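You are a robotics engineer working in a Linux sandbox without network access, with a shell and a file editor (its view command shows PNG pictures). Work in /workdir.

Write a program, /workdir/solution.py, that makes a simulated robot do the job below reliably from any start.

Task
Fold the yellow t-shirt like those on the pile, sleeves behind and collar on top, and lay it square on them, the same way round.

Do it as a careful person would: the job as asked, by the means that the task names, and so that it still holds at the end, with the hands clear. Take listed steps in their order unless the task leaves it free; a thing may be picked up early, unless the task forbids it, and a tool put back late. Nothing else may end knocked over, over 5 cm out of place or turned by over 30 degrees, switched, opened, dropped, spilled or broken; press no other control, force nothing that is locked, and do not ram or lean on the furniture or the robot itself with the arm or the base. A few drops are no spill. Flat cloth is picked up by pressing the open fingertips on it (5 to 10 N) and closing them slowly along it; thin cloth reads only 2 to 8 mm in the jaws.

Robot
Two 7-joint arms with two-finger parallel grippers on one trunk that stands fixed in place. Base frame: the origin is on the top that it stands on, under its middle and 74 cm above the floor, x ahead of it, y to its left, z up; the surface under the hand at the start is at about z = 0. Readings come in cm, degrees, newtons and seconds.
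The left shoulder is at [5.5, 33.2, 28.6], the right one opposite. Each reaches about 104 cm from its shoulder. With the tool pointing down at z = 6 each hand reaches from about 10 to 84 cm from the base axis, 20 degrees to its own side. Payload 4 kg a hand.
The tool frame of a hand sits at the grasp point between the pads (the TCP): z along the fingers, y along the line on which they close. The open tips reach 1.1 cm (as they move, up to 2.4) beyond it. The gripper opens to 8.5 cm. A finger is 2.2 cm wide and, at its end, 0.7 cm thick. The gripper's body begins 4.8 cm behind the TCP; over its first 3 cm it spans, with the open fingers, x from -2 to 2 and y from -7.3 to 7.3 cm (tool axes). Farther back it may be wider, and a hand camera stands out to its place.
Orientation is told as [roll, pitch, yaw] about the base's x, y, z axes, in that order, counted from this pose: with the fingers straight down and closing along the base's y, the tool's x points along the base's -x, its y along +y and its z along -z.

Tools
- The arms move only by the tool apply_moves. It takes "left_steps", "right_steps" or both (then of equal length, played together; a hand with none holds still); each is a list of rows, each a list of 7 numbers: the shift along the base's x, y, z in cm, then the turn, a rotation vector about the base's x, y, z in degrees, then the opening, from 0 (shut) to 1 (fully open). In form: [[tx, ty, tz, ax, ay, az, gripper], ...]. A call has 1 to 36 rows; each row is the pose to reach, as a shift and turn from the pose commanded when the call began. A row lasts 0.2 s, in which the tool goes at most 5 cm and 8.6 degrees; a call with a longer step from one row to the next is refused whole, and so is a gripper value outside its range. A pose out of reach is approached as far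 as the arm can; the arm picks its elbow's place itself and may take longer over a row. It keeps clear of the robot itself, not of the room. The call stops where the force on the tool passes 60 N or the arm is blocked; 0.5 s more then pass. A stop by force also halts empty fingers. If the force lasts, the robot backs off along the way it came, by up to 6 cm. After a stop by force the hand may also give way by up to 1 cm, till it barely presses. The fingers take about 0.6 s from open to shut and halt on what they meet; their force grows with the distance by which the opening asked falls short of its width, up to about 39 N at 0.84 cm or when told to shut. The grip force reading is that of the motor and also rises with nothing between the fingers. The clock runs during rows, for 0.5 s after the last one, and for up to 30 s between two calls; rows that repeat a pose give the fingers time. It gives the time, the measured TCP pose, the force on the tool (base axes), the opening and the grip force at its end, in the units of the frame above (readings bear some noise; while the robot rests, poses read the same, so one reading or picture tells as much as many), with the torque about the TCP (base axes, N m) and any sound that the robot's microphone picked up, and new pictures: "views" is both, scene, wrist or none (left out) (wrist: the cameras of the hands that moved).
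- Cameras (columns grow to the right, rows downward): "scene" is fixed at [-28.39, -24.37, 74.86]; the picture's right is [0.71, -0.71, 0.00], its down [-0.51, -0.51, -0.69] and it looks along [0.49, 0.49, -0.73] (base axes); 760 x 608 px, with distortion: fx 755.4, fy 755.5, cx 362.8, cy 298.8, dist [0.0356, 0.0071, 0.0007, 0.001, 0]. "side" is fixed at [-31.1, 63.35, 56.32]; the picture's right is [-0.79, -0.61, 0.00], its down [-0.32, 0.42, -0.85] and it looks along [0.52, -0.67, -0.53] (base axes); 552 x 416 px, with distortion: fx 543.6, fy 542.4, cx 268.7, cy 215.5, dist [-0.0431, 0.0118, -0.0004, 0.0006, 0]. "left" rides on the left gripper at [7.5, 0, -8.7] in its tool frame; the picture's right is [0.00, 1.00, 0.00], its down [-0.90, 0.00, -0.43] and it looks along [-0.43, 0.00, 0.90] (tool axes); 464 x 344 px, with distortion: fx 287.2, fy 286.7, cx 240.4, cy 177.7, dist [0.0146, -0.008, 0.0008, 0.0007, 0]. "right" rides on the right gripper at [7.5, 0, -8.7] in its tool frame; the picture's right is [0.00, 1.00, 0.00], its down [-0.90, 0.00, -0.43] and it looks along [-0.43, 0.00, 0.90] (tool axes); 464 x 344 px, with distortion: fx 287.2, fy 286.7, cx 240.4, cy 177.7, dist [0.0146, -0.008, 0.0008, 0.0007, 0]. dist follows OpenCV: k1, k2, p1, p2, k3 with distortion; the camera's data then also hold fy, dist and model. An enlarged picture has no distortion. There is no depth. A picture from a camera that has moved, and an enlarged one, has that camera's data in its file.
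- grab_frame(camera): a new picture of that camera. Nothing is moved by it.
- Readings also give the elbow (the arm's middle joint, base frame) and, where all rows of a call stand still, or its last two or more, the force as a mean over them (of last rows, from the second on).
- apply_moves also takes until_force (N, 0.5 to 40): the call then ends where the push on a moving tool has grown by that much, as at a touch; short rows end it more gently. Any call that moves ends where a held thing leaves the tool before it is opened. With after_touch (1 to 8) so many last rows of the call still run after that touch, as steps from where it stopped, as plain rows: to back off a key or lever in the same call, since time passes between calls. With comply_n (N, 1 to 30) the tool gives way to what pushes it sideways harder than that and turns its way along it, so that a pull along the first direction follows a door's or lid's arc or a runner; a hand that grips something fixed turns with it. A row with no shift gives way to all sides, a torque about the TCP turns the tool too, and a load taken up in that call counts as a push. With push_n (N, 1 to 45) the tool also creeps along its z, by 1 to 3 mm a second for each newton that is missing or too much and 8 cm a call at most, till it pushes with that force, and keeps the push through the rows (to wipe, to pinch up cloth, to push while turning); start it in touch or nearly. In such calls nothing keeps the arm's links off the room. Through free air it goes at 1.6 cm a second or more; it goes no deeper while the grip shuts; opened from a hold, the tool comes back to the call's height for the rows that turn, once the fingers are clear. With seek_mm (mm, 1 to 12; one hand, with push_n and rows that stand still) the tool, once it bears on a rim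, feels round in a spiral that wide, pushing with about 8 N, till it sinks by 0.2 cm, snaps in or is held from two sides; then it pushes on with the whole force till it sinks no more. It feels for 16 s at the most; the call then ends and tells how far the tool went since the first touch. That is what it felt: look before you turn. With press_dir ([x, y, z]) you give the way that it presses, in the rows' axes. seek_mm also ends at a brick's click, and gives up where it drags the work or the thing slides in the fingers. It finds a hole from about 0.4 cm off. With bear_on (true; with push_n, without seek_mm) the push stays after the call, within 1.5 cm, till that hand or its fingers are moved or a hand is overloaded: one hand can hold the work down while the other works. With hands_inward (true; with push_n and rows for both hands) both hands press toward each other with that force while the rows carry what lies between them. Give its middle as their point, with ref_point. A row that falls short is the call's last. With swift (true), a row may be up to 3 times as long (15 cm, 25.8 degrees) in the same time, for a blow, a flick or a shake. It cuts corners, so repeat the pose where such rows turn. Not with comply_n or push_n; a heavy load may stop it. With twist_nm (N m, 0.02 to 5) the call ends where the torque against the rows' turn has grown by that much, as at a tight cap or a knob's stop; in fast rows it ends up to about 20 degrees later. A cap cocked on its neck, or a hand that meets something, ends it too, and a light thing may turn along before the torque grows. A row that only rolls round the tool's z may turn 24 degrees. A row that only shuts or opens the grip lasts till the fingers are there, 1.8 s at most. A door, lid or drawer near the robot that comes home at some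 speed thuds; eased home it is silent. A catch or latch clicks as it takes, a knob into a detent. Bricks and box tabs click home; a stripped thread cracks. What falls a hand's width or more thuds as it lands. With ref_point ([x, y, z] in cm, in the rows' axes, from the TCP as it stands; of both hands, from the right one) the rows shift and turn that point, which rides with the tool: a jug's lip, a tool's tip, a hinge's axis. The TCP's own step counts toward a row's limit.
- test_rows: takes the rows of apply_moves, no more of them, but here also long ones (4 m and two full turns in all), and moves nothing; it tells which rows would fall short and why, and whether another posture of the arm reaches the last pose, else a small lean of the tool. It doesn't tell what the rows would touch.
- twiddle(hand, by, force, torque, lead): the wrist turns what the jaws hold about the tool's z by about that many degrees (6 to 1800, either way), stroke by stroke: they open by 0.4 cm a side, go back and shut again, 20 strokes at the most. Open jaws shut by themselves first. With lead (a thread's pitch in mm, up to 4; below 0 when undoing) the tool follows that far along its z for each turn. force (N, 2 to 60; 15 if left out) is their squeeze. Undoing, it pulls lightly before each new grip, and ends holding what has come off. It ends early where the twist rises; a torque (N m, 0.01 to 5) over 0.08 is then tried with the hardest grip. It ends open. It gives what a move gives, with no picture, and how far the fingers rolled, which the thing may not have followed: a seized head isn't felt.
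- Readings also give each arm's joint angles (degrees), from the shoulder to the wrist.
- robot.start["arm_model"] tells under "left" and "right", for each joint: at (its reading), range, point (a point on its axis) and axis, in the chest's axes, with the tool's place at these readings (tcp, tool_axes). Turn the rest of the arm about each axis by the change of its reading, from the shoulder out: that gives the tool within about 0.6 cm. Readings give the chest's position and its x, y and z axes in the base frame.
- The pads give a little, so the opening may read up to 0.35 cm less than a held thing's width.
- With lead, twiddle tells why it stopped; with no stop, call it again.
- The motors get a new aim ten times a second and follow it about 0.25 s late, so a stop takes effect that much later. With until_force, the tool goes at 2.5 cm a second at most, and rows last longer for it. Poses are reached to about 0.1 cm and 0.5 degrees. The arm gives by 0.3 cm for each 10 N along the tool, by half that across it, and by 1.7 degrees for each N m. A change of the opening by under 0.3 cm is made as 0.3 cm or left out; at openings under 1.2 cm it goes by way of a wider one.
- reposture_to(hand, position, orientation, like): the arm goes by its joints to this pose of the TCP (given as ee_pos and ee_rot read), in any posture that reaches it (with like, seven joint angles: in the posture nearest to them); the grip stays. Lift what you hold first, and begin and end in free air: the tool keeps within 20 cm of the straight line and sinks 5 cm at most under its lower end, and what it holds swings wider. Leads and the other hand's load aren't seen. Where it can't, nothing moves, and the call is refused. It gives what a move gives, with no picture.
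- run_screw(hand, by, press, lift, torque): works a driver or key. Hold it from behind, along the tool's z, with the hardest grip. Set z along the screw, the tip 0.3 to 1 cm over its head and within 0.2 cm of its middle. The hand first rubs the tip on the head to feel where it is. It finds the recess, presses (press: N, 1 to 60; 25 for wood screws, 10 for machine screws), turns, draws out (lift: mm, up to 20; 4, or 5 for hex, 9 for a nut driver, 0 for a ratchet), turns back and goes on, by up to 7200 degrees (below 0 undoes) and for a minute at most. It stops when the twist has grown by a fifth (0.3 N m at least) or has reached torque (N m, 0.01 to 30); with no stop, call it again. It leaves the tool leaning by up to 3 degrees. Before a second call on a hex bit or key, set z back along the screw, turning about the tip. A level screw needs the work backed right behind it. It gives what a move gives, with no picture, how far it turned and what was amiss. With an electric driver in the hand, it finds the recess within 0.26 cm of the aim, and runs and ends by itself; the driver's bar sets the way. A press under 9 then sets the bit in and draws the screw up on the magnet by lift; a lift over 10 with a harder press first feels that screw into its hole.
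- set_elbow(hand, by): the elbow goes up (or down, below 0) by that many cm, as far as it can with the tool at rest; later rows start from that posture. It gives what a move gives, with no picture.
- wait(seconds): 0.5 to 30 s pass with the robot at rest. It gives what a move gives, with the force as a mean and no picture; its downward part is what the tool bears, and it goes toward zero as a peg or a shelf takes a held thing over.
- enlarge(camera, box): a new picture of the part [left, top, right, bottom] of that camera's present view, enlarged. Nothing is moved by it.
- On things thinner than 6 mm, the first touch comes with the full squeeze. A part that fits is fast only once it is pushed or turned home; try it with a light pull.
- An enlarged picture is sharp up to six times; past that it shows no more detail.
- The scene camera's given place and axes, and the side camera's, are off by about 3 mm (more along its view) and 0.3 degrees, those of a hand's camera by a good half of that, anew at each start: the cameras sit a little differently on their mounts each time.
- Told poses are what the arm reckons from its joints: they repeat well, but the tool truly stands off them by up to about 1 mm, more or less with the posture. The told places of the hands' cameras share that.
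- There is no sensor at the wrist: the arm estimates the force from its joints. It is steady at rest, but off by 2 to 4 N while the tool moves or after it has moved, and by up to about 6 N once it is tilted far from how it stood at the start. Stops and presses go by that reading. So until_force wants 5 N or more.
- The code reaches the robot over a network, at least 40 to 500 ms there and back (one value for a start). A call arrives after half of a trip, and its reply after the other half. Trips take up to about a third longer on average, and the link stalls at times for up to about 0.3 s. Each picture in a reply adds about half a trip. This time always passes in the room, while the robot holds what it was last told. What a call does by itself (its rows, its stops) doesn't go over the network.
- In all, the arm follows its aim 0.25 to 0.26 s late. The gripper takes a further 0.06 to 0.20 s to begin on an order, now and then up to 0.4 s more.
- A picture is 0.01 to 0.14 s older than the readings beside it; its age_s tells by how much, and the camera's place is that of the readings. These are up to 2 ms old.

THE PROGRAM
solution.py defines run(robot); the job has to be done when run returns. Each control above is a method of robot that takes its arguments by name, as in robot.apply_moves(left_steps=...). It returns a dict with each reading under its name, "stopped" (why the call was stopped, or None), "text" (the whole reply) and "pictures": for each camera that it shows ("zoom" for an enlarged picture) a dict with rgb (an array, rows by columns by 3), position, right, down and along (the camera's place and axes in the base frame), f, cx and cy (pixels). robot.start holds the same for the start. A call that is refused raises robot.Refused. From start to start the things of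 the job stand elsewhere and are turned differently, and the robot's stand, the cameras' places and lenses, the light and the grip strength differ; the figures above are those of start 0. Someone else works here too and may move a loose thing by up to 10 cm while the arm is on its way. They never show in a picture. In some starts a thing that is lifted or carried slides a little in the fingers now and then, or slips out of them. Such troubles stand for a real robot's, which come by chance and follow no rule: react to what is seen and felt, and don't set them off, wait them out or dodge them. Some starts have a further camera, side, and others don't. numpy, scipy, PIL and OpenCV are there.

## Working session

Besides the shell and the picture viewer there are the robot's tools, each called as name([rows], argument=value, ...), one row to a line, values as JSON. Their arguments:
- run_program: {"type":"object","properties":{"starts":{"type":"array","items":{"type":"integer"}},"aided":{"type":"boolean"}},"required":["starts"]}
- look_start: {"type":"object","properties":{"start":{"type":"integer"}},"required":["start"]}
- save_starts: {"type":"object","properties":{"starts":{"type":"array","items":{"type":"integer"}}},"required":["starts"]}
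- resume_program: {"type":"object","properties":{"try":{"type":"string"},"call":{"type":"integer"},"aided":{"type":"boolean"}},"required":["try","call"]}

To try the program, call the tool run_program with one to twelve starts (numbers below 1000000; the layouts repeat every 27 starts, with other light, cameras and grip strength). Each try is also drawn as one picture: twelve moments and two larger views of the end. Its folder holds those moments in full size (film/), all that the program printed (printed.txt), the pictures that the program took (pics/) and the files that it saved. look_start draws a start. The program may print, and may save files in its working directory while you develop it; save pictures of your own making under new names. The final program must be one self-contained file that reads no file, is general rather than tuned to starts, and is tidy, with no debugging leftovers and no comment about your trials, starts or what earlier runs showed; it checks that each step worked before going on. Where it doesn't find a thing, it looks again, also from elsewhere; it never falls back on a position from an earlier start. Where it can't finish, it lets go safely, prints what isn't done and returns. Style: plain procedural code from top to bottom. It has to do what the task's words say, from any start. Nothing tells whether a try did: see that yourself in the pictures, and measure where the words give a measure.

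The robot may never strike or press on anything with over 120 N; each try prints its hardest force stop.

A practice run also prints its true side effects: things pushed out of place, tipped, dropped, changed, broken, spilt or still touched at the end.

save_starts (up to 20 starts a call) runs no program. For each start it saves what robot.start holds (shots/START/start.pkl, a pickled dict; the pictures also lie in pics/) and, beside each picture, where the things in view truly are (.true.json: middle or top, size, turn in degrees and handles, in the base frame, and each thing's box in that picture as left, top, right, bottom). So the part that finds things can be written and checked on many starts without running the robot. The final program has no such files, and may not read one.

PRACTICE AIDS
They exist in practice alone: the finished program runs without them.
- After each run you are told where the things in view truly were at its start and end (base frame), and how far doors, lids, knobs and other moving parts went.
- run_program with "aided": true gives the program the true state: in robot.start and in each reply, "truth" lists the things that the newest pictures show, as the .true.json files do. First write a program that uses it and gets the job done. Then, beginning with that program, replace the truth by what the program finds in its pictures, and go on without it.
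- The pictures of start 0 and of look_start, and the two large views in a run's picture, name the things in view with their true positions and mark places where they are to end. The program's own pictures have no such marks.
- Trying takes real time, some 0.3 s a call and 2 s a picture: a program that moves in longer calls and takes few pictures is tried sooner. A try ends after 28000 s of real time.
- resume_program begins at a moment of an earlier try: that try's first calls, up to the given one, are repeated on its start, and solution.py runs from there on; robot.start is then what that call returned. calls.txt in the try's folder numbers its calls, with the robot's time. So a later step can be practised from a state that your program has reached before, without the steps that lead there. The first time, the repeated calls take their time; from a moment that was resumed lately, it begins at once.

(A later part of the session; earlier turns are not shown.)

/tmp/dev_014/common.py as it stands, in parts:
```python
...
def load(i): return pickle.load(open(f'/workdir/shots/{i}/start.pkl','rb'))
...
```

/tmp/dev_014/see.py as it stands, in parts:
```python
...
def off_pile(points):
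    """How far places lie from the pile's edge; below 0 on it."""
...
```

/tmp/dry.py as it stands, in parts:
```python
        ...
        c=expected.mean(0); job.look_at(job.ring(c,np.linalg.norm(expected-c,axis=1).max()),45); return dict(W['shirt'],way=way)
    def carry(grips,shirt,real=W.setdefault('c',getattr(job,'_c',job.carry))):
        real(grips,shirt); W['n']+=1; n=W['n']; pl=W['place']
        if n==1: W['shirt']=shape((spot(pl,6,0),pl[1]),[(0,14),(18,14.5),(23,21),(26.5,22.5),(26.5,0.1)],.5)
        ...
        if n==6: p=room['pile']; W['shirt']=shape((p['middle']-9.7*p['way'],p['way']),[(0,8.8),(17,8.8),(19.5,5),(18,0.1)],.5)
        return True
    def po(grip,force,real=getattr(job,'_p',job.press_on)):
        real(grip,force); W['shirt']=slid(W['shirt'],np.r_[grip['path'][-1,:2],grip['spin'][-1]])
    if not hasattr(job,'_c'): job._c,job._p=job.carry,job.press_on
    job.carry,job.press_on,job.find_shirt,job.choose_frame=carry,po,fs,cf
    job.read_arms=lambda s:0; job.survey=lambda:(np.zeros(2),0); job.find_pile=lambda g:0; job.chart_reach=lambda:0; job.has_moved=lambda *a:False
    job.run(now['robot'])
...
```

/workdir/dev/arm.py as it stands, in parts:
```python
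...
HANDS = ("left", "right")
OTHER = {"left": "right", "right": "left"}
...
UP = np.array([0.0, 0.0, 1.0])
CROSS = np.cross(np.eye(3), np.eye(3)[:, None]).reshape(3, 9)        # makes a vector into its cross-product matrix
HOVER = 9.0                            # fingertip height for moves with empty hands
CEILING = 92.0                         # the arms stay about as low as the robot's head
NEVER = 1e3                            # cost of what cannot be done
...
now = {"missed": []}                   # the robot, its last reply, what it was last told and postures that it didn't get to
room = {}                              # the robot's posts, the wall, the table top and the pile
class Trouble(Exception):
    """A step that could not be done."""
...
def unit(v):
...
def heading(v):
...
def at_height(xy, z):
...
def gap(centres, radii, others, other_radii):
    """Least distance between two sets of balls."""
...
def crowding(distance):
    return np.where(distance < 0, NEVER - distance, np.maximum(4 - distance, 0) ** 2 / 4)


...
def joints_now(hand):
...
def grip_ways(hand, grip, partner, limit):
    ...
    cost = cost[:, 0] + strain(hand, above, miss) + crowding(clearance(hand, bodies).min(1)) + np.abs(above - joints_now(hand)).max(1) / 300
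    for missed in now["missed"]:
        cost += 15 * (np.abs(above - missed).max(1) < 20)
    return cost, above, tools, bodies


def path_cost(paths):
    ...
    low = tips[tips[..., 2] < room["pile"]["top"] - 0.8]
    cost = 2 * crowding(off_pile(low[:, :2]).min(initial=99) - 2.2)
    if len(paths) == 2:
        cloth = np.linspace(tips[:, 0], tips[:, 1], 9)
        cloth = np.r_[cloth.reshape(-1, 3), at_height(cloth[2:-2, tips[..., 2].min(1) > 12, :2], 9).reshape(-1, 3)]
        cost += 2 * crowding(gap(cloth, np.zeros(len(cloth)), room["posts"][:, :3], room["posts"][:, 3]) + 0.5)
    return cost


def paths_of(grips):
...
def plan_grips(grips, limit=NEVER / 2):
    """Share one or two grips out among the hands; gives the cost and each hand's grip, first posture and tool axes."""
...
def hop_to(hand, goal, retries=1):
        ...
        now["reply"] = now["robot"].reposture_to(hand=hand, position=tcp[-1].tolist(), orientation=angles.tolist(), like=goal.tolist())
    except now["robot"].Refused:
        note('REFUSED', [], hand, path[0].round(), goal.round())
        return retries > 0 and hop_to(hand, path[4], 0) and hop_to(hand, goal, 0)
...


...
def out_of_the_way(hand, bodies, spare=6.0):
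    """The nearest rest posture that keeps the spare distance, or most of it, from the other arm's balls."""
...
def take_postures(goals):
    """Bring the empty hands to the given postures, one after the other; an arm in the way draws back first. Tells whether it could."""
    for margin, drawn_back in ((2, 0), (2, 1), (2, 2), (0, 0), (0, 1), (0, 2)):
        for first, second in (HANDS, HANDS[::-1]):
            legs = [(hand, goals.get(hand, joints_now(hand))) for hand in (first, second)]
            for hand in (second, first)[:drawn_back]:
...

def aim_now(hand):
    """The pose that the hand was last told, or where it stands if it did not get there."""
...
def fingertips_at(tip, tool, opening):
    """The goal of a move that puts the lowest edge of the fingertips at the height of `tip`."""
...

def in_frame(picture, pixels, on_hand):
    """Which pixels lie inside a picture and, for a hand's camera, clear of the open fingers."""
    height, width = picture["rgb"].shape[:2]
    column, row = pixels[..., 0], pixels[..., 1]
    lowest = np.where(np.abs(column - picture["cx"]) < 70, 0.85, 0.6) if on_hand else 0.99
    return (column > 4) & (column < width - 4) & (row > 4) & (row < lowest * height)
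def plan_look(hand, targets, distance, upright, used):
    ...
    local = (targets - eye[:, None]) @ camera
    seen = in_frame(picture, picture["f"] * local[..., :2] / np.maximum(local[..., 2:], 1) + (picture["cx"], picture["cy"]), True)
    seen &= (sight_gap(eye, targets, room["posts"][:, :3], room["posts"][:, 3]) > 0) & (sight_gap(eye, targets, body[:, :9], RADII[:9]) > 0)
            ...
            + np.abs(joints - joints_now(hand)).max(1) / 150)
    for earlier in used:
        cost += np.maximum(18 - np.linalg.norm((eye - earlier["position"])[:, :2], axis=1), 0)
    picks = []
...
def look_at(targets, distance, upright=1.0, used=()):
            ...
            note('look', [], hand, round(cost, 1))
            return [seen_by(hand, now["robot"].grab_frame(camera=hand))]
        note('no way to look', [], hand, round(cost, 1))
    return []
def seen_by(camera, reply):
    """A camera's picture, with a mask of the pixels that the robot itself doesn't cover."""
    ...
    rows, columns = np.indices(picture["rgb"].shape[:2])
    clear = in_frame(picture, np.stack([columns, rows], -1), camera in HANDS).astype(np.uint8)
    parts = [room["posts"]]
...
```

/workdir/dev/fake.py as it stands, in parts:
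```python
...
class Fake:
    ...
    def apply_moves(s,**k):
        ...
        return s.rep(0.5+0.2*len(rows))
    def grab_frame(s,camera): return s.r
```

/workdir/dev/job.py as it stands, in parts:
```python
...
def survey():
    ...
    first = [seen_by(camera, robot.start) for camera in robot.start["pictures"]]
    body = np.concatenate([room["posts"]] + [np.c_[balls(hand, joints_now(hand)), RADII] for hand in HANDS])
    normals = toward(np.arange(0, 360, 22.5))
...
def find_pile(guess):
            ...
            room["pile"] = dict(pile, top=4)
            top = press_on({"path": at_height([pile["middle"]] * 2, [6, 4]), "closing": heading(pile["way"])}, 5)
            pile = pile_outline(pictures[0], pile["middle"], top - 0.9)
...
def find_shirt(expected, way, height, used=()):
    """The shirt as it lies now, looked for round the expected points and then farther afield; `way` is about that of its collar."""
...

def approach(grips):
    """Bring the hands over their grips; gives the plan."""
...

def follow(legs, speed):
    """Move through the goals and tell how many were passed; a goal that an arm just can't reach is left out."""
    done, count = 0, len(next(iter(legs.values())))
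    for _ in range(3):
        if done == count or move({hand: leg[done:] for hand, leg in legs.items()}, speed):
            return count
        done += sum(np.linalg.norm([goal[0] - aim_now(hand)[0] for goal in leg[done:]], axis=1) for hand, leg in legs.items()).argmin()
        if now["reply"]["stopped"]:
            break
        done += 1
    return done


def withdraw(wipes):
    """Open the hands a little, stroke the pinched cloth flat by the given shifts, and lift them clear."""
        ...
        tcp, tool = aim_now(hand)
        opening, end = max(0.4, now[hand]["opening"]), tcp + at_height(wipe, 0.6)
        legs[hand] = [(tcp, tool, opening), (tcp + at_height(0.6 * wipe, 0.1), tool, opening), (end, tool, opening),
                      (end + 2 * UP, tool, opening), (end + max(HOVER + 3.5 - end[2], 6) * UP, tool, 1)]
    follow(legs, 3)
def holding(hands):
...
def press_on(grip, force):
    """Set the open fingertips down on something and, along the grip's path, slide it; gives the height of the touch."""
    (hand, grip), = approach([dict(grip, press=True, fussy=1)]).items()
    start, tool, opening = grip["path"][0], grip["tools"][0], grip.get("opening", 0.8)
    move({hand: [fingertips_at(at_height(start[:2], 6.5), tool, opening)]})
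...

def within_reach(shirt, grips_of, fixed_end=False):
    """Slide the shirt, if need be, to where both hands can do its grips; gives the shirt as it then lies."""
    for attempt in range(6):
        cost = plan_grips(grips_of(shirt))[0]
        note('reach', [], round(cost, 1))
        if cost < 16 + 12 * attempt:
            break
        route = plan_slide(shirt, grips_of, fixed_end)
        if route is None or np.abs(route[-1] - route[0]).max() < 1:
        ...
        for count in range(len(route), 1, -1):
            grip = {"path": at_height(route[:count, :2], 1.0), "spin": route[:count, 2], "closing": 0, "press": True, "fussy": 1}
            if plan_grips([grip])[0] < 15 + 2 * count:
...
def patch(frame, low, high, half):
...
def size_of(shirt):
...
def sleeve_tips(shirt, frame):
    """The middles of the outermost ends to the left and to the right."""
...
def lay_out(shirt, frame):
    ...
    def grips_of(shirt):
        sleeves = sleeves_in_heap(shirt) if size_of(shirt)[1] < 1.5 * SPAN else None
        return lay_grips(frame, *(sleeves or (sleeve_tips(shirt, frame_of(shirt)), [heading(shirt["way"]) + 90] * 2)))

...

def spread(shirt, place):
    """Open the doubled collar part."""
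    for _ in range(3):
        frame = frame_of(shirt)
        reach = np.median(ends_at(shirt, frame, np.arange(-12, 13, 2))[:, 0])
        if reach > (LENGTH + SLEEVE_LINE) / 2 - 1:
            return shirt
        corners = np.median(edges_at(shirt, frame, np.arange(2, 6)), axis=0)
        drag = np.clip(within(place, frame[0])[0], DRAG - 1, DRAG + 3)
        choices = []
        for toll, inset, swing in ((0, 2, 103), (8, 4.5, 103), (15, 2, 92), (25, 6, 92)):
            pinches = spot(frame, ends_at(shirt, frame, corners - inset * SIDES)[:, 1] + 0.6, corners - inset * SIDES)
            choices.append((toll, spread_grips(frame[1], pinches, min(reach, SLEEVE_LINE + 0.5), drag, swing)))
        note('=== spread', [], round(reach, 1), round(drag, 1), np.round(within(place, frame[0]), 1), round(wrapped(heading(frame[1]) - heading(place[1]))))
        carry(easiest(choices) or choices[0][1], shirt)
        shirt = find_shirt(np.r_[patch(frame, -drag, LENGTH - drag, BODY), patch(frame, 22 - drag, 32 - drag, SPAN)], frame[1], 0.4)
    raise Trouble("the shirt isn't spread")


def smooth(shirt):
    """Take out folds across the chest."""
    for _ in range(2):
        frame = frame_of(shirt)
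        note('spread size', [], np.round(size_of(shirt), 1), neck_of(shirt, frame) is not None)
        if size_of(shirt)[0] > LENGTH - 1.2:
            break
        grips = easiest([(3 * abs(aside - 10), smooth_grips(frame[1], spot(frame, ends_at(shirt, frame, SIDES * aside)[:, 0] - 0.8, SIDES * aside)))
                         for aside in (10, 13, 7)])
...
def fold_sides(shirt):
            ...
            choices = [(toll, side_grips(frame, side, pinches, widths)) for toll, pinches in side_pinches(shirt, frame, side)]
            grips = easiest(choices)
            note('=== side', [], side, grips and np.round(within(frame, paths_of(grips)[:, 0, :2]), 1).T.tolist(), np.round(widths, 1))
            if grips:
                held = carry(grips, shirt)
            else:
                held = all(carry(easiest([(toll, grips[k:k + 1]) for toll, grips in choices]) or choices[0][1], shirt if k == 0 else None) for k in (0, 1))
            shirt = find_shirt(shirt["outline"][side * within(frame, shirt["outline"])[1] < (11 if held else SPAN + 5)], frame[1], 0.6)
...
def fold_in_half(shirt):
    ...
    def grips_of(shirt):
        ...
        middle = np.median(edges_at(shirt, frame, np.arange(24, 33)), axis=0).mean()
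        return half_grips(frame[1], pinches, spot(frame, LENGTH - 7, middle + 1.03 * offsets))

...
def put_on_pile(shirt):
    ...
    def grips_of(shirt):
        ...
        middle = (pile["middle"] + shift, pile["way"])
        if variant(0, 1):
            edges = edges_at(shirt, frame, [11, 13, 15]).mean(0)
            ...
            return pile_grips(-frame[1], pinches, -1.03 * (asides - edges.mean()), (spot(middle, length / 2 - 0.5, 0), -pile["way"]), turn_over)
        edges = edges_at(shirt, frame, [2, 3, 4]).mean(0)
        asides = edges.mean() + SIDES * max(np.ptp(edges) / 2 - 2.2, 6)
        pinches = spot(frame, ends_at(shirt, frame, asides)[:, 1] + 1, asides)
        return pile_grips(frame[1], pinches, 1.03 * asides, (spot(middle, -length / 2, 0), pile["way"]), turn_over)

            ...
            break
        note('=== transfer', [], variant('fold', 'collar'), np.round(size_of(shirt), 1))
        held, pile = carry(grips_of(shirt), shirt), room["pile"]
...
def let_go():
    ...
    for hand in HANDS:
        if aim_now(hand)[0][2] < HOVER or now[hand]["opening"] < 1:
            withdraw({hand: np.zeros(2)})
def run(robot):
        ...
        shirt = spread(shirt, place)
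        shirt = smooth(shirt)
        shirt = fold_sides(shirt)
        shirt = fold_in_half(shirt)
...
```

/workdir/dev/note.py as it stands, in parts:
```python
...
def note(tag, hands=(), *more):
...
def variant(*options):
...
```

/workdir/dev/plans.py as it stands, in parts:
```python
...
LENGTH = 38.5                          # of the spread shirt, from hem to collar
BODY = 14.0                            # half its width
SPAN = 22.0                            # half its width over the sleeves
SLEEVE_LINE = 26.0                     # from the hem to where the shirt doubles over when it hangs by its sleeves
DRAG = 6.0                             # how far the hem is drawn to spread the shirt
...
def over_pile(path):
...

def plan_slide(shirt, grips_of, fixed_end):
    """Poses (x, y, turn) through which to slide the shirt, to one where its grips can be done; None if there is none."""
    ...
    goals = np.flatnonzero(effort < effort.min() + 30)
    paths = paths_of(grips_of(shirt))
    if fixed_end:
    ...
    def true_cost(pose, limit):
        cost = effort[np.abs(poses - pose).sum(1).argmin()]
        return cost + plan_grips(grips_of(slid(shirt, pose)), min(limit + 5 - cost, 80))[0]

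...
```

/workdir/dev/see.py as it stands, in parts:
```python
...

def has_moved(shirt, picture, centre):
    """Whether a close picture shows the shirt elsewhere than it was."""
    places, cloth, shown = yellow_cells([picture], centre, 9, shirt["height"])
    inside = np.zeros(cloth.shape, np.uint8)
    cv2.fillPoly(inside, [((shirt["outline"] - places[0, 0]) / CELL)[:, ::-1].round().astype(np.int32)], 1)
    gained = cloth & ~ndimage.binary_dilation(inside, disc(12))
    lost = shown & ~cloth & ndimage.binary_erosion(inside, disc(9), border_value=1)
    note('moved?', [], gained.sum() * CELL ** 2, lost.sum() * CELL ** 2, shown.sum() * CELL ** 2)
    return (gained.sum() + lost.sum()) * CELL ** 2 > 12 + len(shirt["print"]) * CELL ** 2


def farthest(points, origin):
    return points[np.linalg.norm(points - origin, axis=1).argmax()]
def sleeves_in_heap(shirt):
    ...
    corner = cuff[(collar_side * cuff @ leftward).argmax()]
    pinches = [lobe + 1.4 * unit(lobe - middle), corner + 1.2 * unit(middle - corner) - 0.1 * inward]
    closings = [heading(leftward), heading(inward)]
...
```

```bash
cd /workdir; cp -r dev /tmp/dev_019; python - <<'E'
import re
def sub(f,a,b,n=1):
    t=open(f'dev/{f}.py').read(); assert t.count(a)>=1,(f,a); open(f'dev/{f}.py','w').write(t.replace(a,b) if n==0 else t.replace(a,b,n))
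def fn(f,name,new):
    t=open(f'dev/{f}.py').read(); m=re.search(r'^def '+name+r'\(.*?(?=^def |^# -----|^exec|\Z)',t,re.S|re.M); assert m,name
    open(f'dev/{f}.py','w').write(t[:m.start()]+(new.strip('\n')+'\n\n\n' if new else '')+t[m.end():])
open('/tmp/ed.py','w').write('''import re,os
os.chdir('/workdir')
def sub(f,a,b,n=1):
    t=open(f'dev/{f}.py').read(); assert t.count(a)>=1,(f,a); open(f'dev/{f}.py','w').write(t.replace(a,b) if n==0 else t.replace(a,b,n))
def fn(f,name,new):
    t=open(f'dev/{f}.py').read(); m=re.search(r'^def '+name+r'\\(.*?(?=^def |^# -----|^exec|\\Z)',t,re.S|re.M); assert m,name
    open(f'dev/{f}.py','w').write(t[:m.start()]+(new.strip('\\n')+'\\n\\n\\n' if new else '')+t[m.end():])
''')
sub('arm',"np.maximum(4 - distance, 0) ** 2 / 4)","np.maximum(4 - distance, 0) ** 2 / 4 + 4 * np.maximum(2 - distance, 0))")
sub('arm',"HOVER = 9.0  ","AJAR = 0.37                            # opening of empty hands, and before a pinch\nHOVER = 9.0  ")
sub('arm',"""    cost = 2 * crowding(off_pile(low[:, :2]).min(initial=99) - 2.2)
""","""    cost = crowding(off_pile(low[:, :2]).min(initial=99) - 2) + crowding(off_pile(tips[0, tips[0, :, 2] < 2, :2]).min(initial=99) - 3.2)
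""")
sub('arm',"cost += 2 * crowding(gap(cloth","cost += crowding(gap(cloth")
sub('arm',"""    except now["robot"].Refused:
        note('REFUSED', [], hand, path[0].round(), goal.round())""","""    except now["robot"].Refused:
        note('REFUSED', [], hand, path[0].round(), goal.round(), joints_now(OTHER[hand]).round(), traceback.format_exc()[-260:].split(chr(10))[-2])""")
sub('arm',"""    for margin, drawn_back in ((2, 0), (2, 1), (2, 2), (0, 0), (0, 1), (0, 2)):
        for first, second in (HANDS, HANDS[::-1]):
            legs""","""    tries = 0
    for margin, drawn_back in ((2, 0), (2, 1), (2, 2), (0, 0), (0, 1), (0, 2)):
        for first, second in (HANDS, HANDS[::-1]) * (tries < 2):
            legs""")
sub('arm',"""                    return True
    now["missed"]""","""                    return True
                tries += 1
    now["missed"]""")
fn('arm','move','''
def rows_for(hand, goals):
    """Goals (TCP, tool axes, opening) as rows of a call."""
    origin, frame = aim_now(hand)
    return [np.r_[tcp - origin, Rotation.from_matrix(tool @ frame.T).as_rotvec(degrees=True), opening].tolist() for tcp, tool, opening in goals]


def would_arrive(legs):
    """Whether the robot says that the hands get through their goals."""
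    text = now["robot"].test_rows(**{hand + "_steps": rows_for(hand, leg) for hand, leg in legs.items()})["text"]
    note('test', [], text[:200])
    return "short" not in text


def move(legs, speed=4.0, **options):
    """Move hands through lists of goals, in step with each other; tells whether they arrived."""
    last = {hand: (*aim_now(hand), now[hand]["opening"]) for hand in legs}
    steps = {hand: [] for hand in legs}
    for goals in zip(*legs.values()):
        goals = dict(zip(legs, goals))
        turns = {hand: Rotation.from_matrix(goals[hand][1] @ last[hand][1].T).as_rotvec() for hand in legs}
        count = max(max(np.linalg.norm(goals[hand][0] - last[hand][0]) / speed, np.linalg.norm(turns[hand]) / 0.14) for hand in legs)
        for hand, (tcp, tool, opening) in last.items():
            steps[hand] += [(tcp + (goals[hand][0] - tcp) * share, Rotation.from_rotvec(turns[hand] * share).as_matrix() @ tool,
                             opening + (goals[hand][2] - opening) * share) for share in np.linspace(0, 1, int(count) + 2)[1:]]
        last = goals
    if len(steps[hand]) > 36:
        half = len(legs[hand]) // 2
        return all(move({hand: leg[part] for hand, leg in legs.items()}, speed, **options) for part in (np.s_[:half], np.s_[half:]))
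    reply = now["reply"] = now["robot"].apply_moves(**{hand + "_steps": rows_for(hand, steps[hand]) for hand in legs}, **options)
    arrived = not reply["stopped"] and all(np.linalg.norm(last[hand][0] - reply[hand + "_ee_pos"]) < 1.2 for hand in legs)
    for hand in legs:
        now[hand].update(opening=last[hand][2], aim=last[hand][:2] if arrived else None)
    note('move', list(legs), arrived)
    return arrived


def set_fingers(hands, opening):
    move({hand: [(*aim_now(hand), opening)] for hand in hands})
''')
sub('arm','''def in_frame(picture, pixels, on_hand):
    """Which pixels lie inside a picture and, for a hand's camera, clear of the open fingers."""''','''def in_frame(picture, pixels, opening):
    """Which pixels lie inside a picture and, for a hand's camera, clear of the fingers with their opening."""''')
sub('arm','''np.where(np.abs(column - picture["cx"]) < 70, 0.85, 0.6) if on_hand else 0.99''','''0.99 if opening is None else np.where(np.abs(column - picture["cx"]) < 70 * (opening > 0.9), 0.85, 0.6)''')
sub('arm','''(picture["cx"], picture["cy"]), True)''','''(picture["cx"], picture["cy"]), 1)''')
sub('arm','''np.stack([columns, rows], -1), camera in HANDS)''','''np.stack([columns, rows], -1), now[camera]["opening"] if camera in HANDS else None)''')
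sub('arm','''    for earlier in used:
''','''    for missed in now["missed"]:
        cost += 15 * (np.abs(joints - missed).max(1) < 20)
    for earlier in used:
''')
sub('arm','''            return [seen_by(hand, now["robot"].grab_frame(camera=hand))]
''','''            set_fingers([hand], 1)
            picture = seen_by(hand, now["robot"].grab_frame(camera=hand))
            set_fingers([hand], AJAR)
            return [picture]
''')
sub('job','''    body = np.concatenate([room["posts"]]''','''    set_fingers(HANDS, AJAR)
    body = np.concatenate([room["posts"]]''')
sub('see',"corner + 1.2 * unit(middle - corner) - 0.1 * inward]","corner + 0.5 * unit(middle - corner)]")
fn('see','has_moved','''
def has_moved(shirt, picture, centre):
    """Whether a close picture shows the shirt elsewhere than it was."""
    places, cloth, shown = yellow_cells([picture], centre, 9, shirt["height"])
    light = top_view(picture, centre, 9, CELL, lambda places: ground(places) + shirt["height"])[1].sum(-1)
    inside = np.zeros(cloth.shape, np.uint8)
    cv2.fillPoly(inside, [((shirt["outline"] - places[0, 0]) / CELL)[:, ::-1].round().astype(np.int32)], 1)
    gained = cloth & ~ndimage.binary_dilation(inside, disc(12))
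    lost = shown & ~cloth & ndimage.binary_erosion(inside, disc(9), border_value=1) & (light > 0.7 * np.median(light))
    note('moved?', [], gained.sum() * CELL ** 2, lost.sum() * CELL ** 2, shown.sum() * CELL ** 2)
    return (gained.sum() + lost.sum()) * CELL ** 2 > 12 + len(shirt["print"]) * CELL ** 2
''')
fn('plans','lay_grips','''
def lay_grips(frame, tips, closings, ahead=0):
    """Hang the shirt up by its sleeves, then draw it out on the table."""
    grips = []
    for side, tip, closing in zip(SIDES, tips, closings):
        places = np.r_[tip + np.array([0, 0.2, 0.5])[:, None] * (spot(frame, DRAG + 1 + ahead, side * 18) - tip),
                       spot(frame, DRAG + np.array([1 + ahead, ahead, 11 + ahead, 25 + ahead / 2]), side * SPAN)]
        grips.append({"path": over_pile(at_height(places, [0.1, 9, 20, 33, 27, 13, 1.6])), "closing": closing, "fussy": 3})
    return grips
''')
fn('plans','spread_grips','''
def spread_grips(way, pinches, reach, drag, swing=103, slack=3.2, lift=3):
    """Swing the hem over, so that the collar part falls open; lift it, which pulls out the fold, and draw it back."""
    angles = np.radians(np.linspace(0, swing, 6)[1:])
    along = np.r_[0, reach - 1.2 - (reach - slack) * np.cos(angles), reach - 1.2, np.array([17, 9.5, 3.5, 1.5]) - drag]
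    heights = np.r_[0.1, (reach - slack) * np.sin(angles), reach + lift, 22, 13, 4.5, 0.8]
    return [{"path": over_pile(at_height(pinch + along[:, None] * way, heights)), "closing": heading(way), "wipe": -way}
            for pinch in pinches]
''')
fn('plans','smooth_grips','')
fn('plans','easiest','''
def easiest(choices, limit=NEVER / 2):
    """Of several sets of grips, each with a toll, the cost and the plan of the one that costs least."""
    best = (NEVER, None)
    for toll, grips in choices:
        cost, plan = plan_grips(grips, min(best[0], limit) - toll)
        best = min(best, (cost + toll, plan), key=lambda pair: pair[0])
    return best
''')
sub('plans',"paths = paths_of(grips_of(shirt))","paths = paths_of(choices_of(shirt)[0][1])")
sub('plans',"def plan_slide(shirt, grips_of,","def plan_slide(shirt, choices_of,")
sub('plans',"plan_grips(grips_of(slid(shirt, pose)), min(limit + 5 - cost, 80))[0]","easiest(choices_of(slid(shirt, pose)), min(limit + 5 - cost, 80))[0]")
fn('job','approach','''
def pinch_and_path(grip):
    """The goals that bring the open fingers down on a grip, and those along its path."""
    down = [fingertips_at(grip["path"][0] + z * UP, grip["tools"][0], grip.get("opening", AJAR)) for z in (3, 1.2, 0)]
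    return down, [fingertips_at(tip, tool, grip.get("press", 0)) for tip, tool in zip(grip["path"], grip["tools"])]


def approach(choices):
    """Bring the hands over the easiest of the choices of grips that the arms get through; gives the plan."""
    for attempt in range(5):
        cost, plan = easiest(choices)
        note('plan', [], round(cost, 1), {h: (np.round(p['path'][0], 1).tolist(), np.round(p['tools'][0][:, 2], 2).tolist(), round(heading(p['tools'][0][:, 1]) - p['closing']) % 180) for h, p in (plan or {}).items()})
        if plan is None:
            raise Trouble("the hands can't reach")
        goals = {hand: grip["joints"] for hand, grip in plan.items()}
        if len(plan) == 1:
            (hand, grip), = plan.items()
            goals[OTHER[hand]] = out_of_the_way(OTHER[hand], grip["bodies"])
        if take_postures(goals):
            if would_arrive({hand: sum(pinch_and_path(grip), []) for hand, grip in plan.items()}) or attempt > 2:
                return plan
            now["missed"] += [grip["joints"] for grip in plan.values()]
    raise Trouble("the arms find no way past each other")
''')
fn('job','follow','''
def follow(legs, speed):
    """Move through the goals and tell how many were passed; one goal that an arm just can't reach is left out."""
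    done, count = 0, len(next(iter(legs.values())))
    for left_out in (1, 0):
        if done == count or move({hand: leg[done:] for hand, leg in legs.items()}, speed):
            return count
        done += sum(np.linalg.norm([goal[0] - aim_now(hand)[0] for goal in leg[done:]], axis=1) for hand, leg in legs.items()).argmin()
        if now["reply"]["stopped"]:
            break
        done += left_out
    return done
''')
sub('job','''        opening, end = max(0.4, now[hand]["opening"]), tcp''','''        opening, end = max(AJAR, now[hand]["opening"]), tcp''')
sub('job','''(end + max(HOVER + 3.5 - end[2], 6) * UP, tool, 1)]''','''(end + max(HOVER + 3.5 - end[2], 6) * UP, tool, AJAR)]''')
fn('job','carry','''
def carry(choices, shirt):
    """Pinch the shirt, take it along the grips' paths and let go; tells whether that was done. What slips on the way is put back."""
    plan = approach(choices)
    hand = next(iter(plan))
    if shirt and has_moved(shirt, seen_by(hand, now["robot"].grab_frame(camera=hand)), plan[hand]["path"][0, :2]):
        return False
    legs = {hand: pinch_and_path(grip)[1] for hand, grip in plan.items()}
    move({hand: pinch_and_path(grip)[0] for hand, grip in plan.items()}, 2.5)
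    move({hand: [(aim_now(hand)[0] + 0.08 * UP, aim_now(hand)[1], 0)] for hand in plan})
    count = len(legs[hand]) - 1
    done = follow({hand: leg[1:] for hand, leg in legs.items()}, 3.5) if holding(plan) else 0
    if count - 2 <= done < count:
        done += follow({hand: leg[done + 1:] for hand, leg in legs.items()}, 3.5)
    if 0 < done < count:
        follow({hand: leg[done:0:-1] + [(leg[0][0] + UP, *leg[0][1:])] for hand, leg in legs.items()}, 3.5)
    withdraw({hand: grip["wipe"] if "wipe" in grip and done == count else np.zeros(2) for hand, grip in plan.items()})
    note('carried', [], done == count, done, count)
    return done == count
''')
sub('job','''approach([dict(grip, press=True, fussy=1)]).items()
    start, tool, opening = grip["path"][0], grip["tools"][0], grip.get("opening", 0.8)''','''approach([(0, [grip])]).items()
    start, tool, opening = grip["path"][0], grip["tools"][0], grip["press"]''')
sub('job','''press_on({"path": at_height([pile["middle"]] * 2, [6, 4]), "closing": heading(pile["way"])}, 5)''','''press_on({"path": at_height([pile["middle"]] * 2, [6, 4]), "closing": heading(pile["way"]), "press": 0.8, "fussy": 1}, 5)''')
sub('job','"press": True','"press": 0.8')
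sub('job',"def within_reach(shirt, grips_of,","def within_reach(shirt, choices_of,")
sub('job','''cost = plan_grips(grips_of(shirt))[0]
        note('reach',''','''cost = easiest(choices_of(shirt))[0]
        note('reach',''')
sub('job',"plan_slide(shirt, grips_of,","plan_slide(shirt, choices_of,")
sub('job','''        return lay_grips(frame, *(sleeves or (sleeve_tips(shirt, frame_of(shirt)), [heading(shirt["way"]) + 90] * 2)))''',
'''        sleeves = sleeves or (sleeve_tips(shirt, frame_of(shirt)), [heading(shirt["way"]) + 90] * 2)
        return [(2.5 * ahead, lay_grips(frame, *sleeves, ahead)) for ahead in (0, 4)]''')
sub('job','grips_of','choices_of',0)
fn('job','spread','''
def spread(shirt, place):
    """Open the doubled collar part, and pull out what folds are left across the chest."""
    for attempt in range(4):
        frame = frame_of(shirt)
        reach = np.median(ends_at(shirt, frame, np.arange(-12, 13, 2))[:, 0])
        lack = SHOULDER - ends_at(shirt, frame, 9 * SIDES)[:, 0].min()
        note('spread size', [], np.round(size_of(shirt), 1), ends_at(shirt, frame, [12, 9, 0, -9, -12])[:, 0].round(1), neck_of(shirt, frame) is not None, np.round(within(place, frame[0]), 1))
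        if lack < 0.9 + 0.7 * attempt:
            return shirt
        if attempt == 2: raise Trouble('enough')  # DEBUG
        corners = np.median(edges_at(shirt, frame, np.arange(2, 6)), axis=0)
        doubled = reach < SLEEVE_LINE + 2.5
        drag = np.clip(within(place, frame[0])[0], DRAG - 1, DRAG + 1) if doubled else min(lack, 4)
        swing, slack, lift = variant((103, 3.2, 3), (103, 3.2, 5.5), (118, 3.8, 3), (92, 2.5, 3)) if doubled else (70, 1, 5)
        choices = []
        for toll, inset, less in ((0, 2, 0), (8, 4.5, 0), (15, 2, 11), (25, 6, 11)):
            pinches = spot(frame, ends_at(shirt, frame, corners - inset * SIDES)[:, 1] + 0.6, corners - inset * SIDES)
            choices.append((toll, spread_grips(frame[1], pinches, min(reach, SLEEVE_LINE + 1), drag, swing - less, slack, lift)))
        note('=== spread', [], round(reach, 1), round(drag, 1), swing, lift)
        carry(choices, shirt)
        shirt = find_shirt(np.r_[patch(frame, -drag, LENGTH - drag, BODY), patch(frame, 22 - drag, 32 - drag, SPAN)], frame[1], 0.4)
    raise Trouble("the shirt isn't spread")
''')
fn('job','smooth','')
sub('job',"        shirt = smooth(shirt)\n","        raise Trouble('enough')  # DEBUG\n")
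sub('plans',"BODY = 14.0  ","SHOULDER = 36.3                        # from the hem to the shoulder, 9 cm from the middle\nBODY = 14.0  ")
sub('job','''            grips = easiest(choices)
            note('=== side', [], side, grips and np.round(within(frame, paths_of(grips)[:, 0, :2]), 1).T.tolist(), np.round(widths, 1))
            if grips:
                held = carry(grips, shirt)
            else:
                held = all(carry(easiest([(toll, grips[k:k + 1]) for toll, grips in choices]) or choices[0][1], shirt if k == 0 else None) for k in (0, 1))''',
'''            note('=== side', [], side, np.round(widths, 1))
            if easiest(choices, 60)[1]:
                held = carry(choices, shirt)
            else:
                held = all(carry([(toll, grips[k:k + 1]) for toll, grips in choices], shirt if k == 0 else None) for k in (0, 1))''')
sub('job','''return half_grips(frame[1], pinches, spot(frame, LENGTH - 7, middle + 1.03 * offsets))''','''return [(0, half_grips(frame[1], pinches, spot(frame, LENGTH - 7, middle + 1.03 * offsets)))]''')
t=open('dev/job.py').read(); a=t.index("        if variant(0, 1):"); b=t.index("        edges = edges_at(shirt, frame, [2, 3, 4])"); open('dev/job.py','w').write(t[:a]+t[b:])
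sub('job','''return pile_grips(frame[1], pinches, 1.03 * asides, (spot(middle, -length / 2, 0), pile["way"]), turn_over)''','''return [(0, pile_grips(frame[1], pinches, 1.03 * asides, (spot(middle, -length / 2, 0), pile["way"]), turn_over))]''')
sub('job',"elif plan_grips(choices_of(shirt))[1] is None","elif easiest(choices_of(shirt))[1] is None")
sub('job',"variant('fold', 'collar'), ","")
sub('job',''' or now[hand]["opening"] < 1:''',''' or now[hand]["opening"] < AJAR:''')
sub('fake','    def grab_frame',"    def test_rows(s,**k): return {'text':'every row is in reach'}\n    def grab_frame")
E
sed -i 's/def carry(grips,shirt,real/def carry(ch,shirt,real/; s/real(grips,shirt); W/grips=ch[0][1]; real(ch,shirt); W/' /tmp/dry.py
python - <<'E'
import sys,glob,pickle; sys.path.insert(0,'/workdir/dev')
from see import *
for s,k in ((333,5),(355,5),(355,4),(361,5),(374,4),(342,4),(325,4),(329,4)):
    tag,sh,rm,Y,more=pickle.load(open(f'/workdir/runs/019_start{s}/state{k:02d}.pkl','rb')); fr=frame_of(sh); print(s,k,ends_at(sh,fr,[12,9,5,0,-5,-9,-12])[:,0].round(1))
E
```

```text
333 5 [35.1 36.3 38.6 36.7 36.7 35.  34.1]
355 5 [36.1 36.9 38.2 36.  37.5 35.9 34.8]
355 4 [34.5 36.1 37.  34.9 36.3 34.6 33.1]
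361 5 [33.8 34.9 37.  35.9 36.6 34.9 33.8]
374 4 [34.5 35.8 37.3 35.2 35.6 33.4 32.1]
342 4 [33.6 34.7 36.  33.8 34.7 33.  32.1]
325 4 [34.  35.4 35.5 33.1 32.  31.4 31.3]
329 4 [34.6 35.8 35.2 33.1 32.2 31.5 31.2]
```

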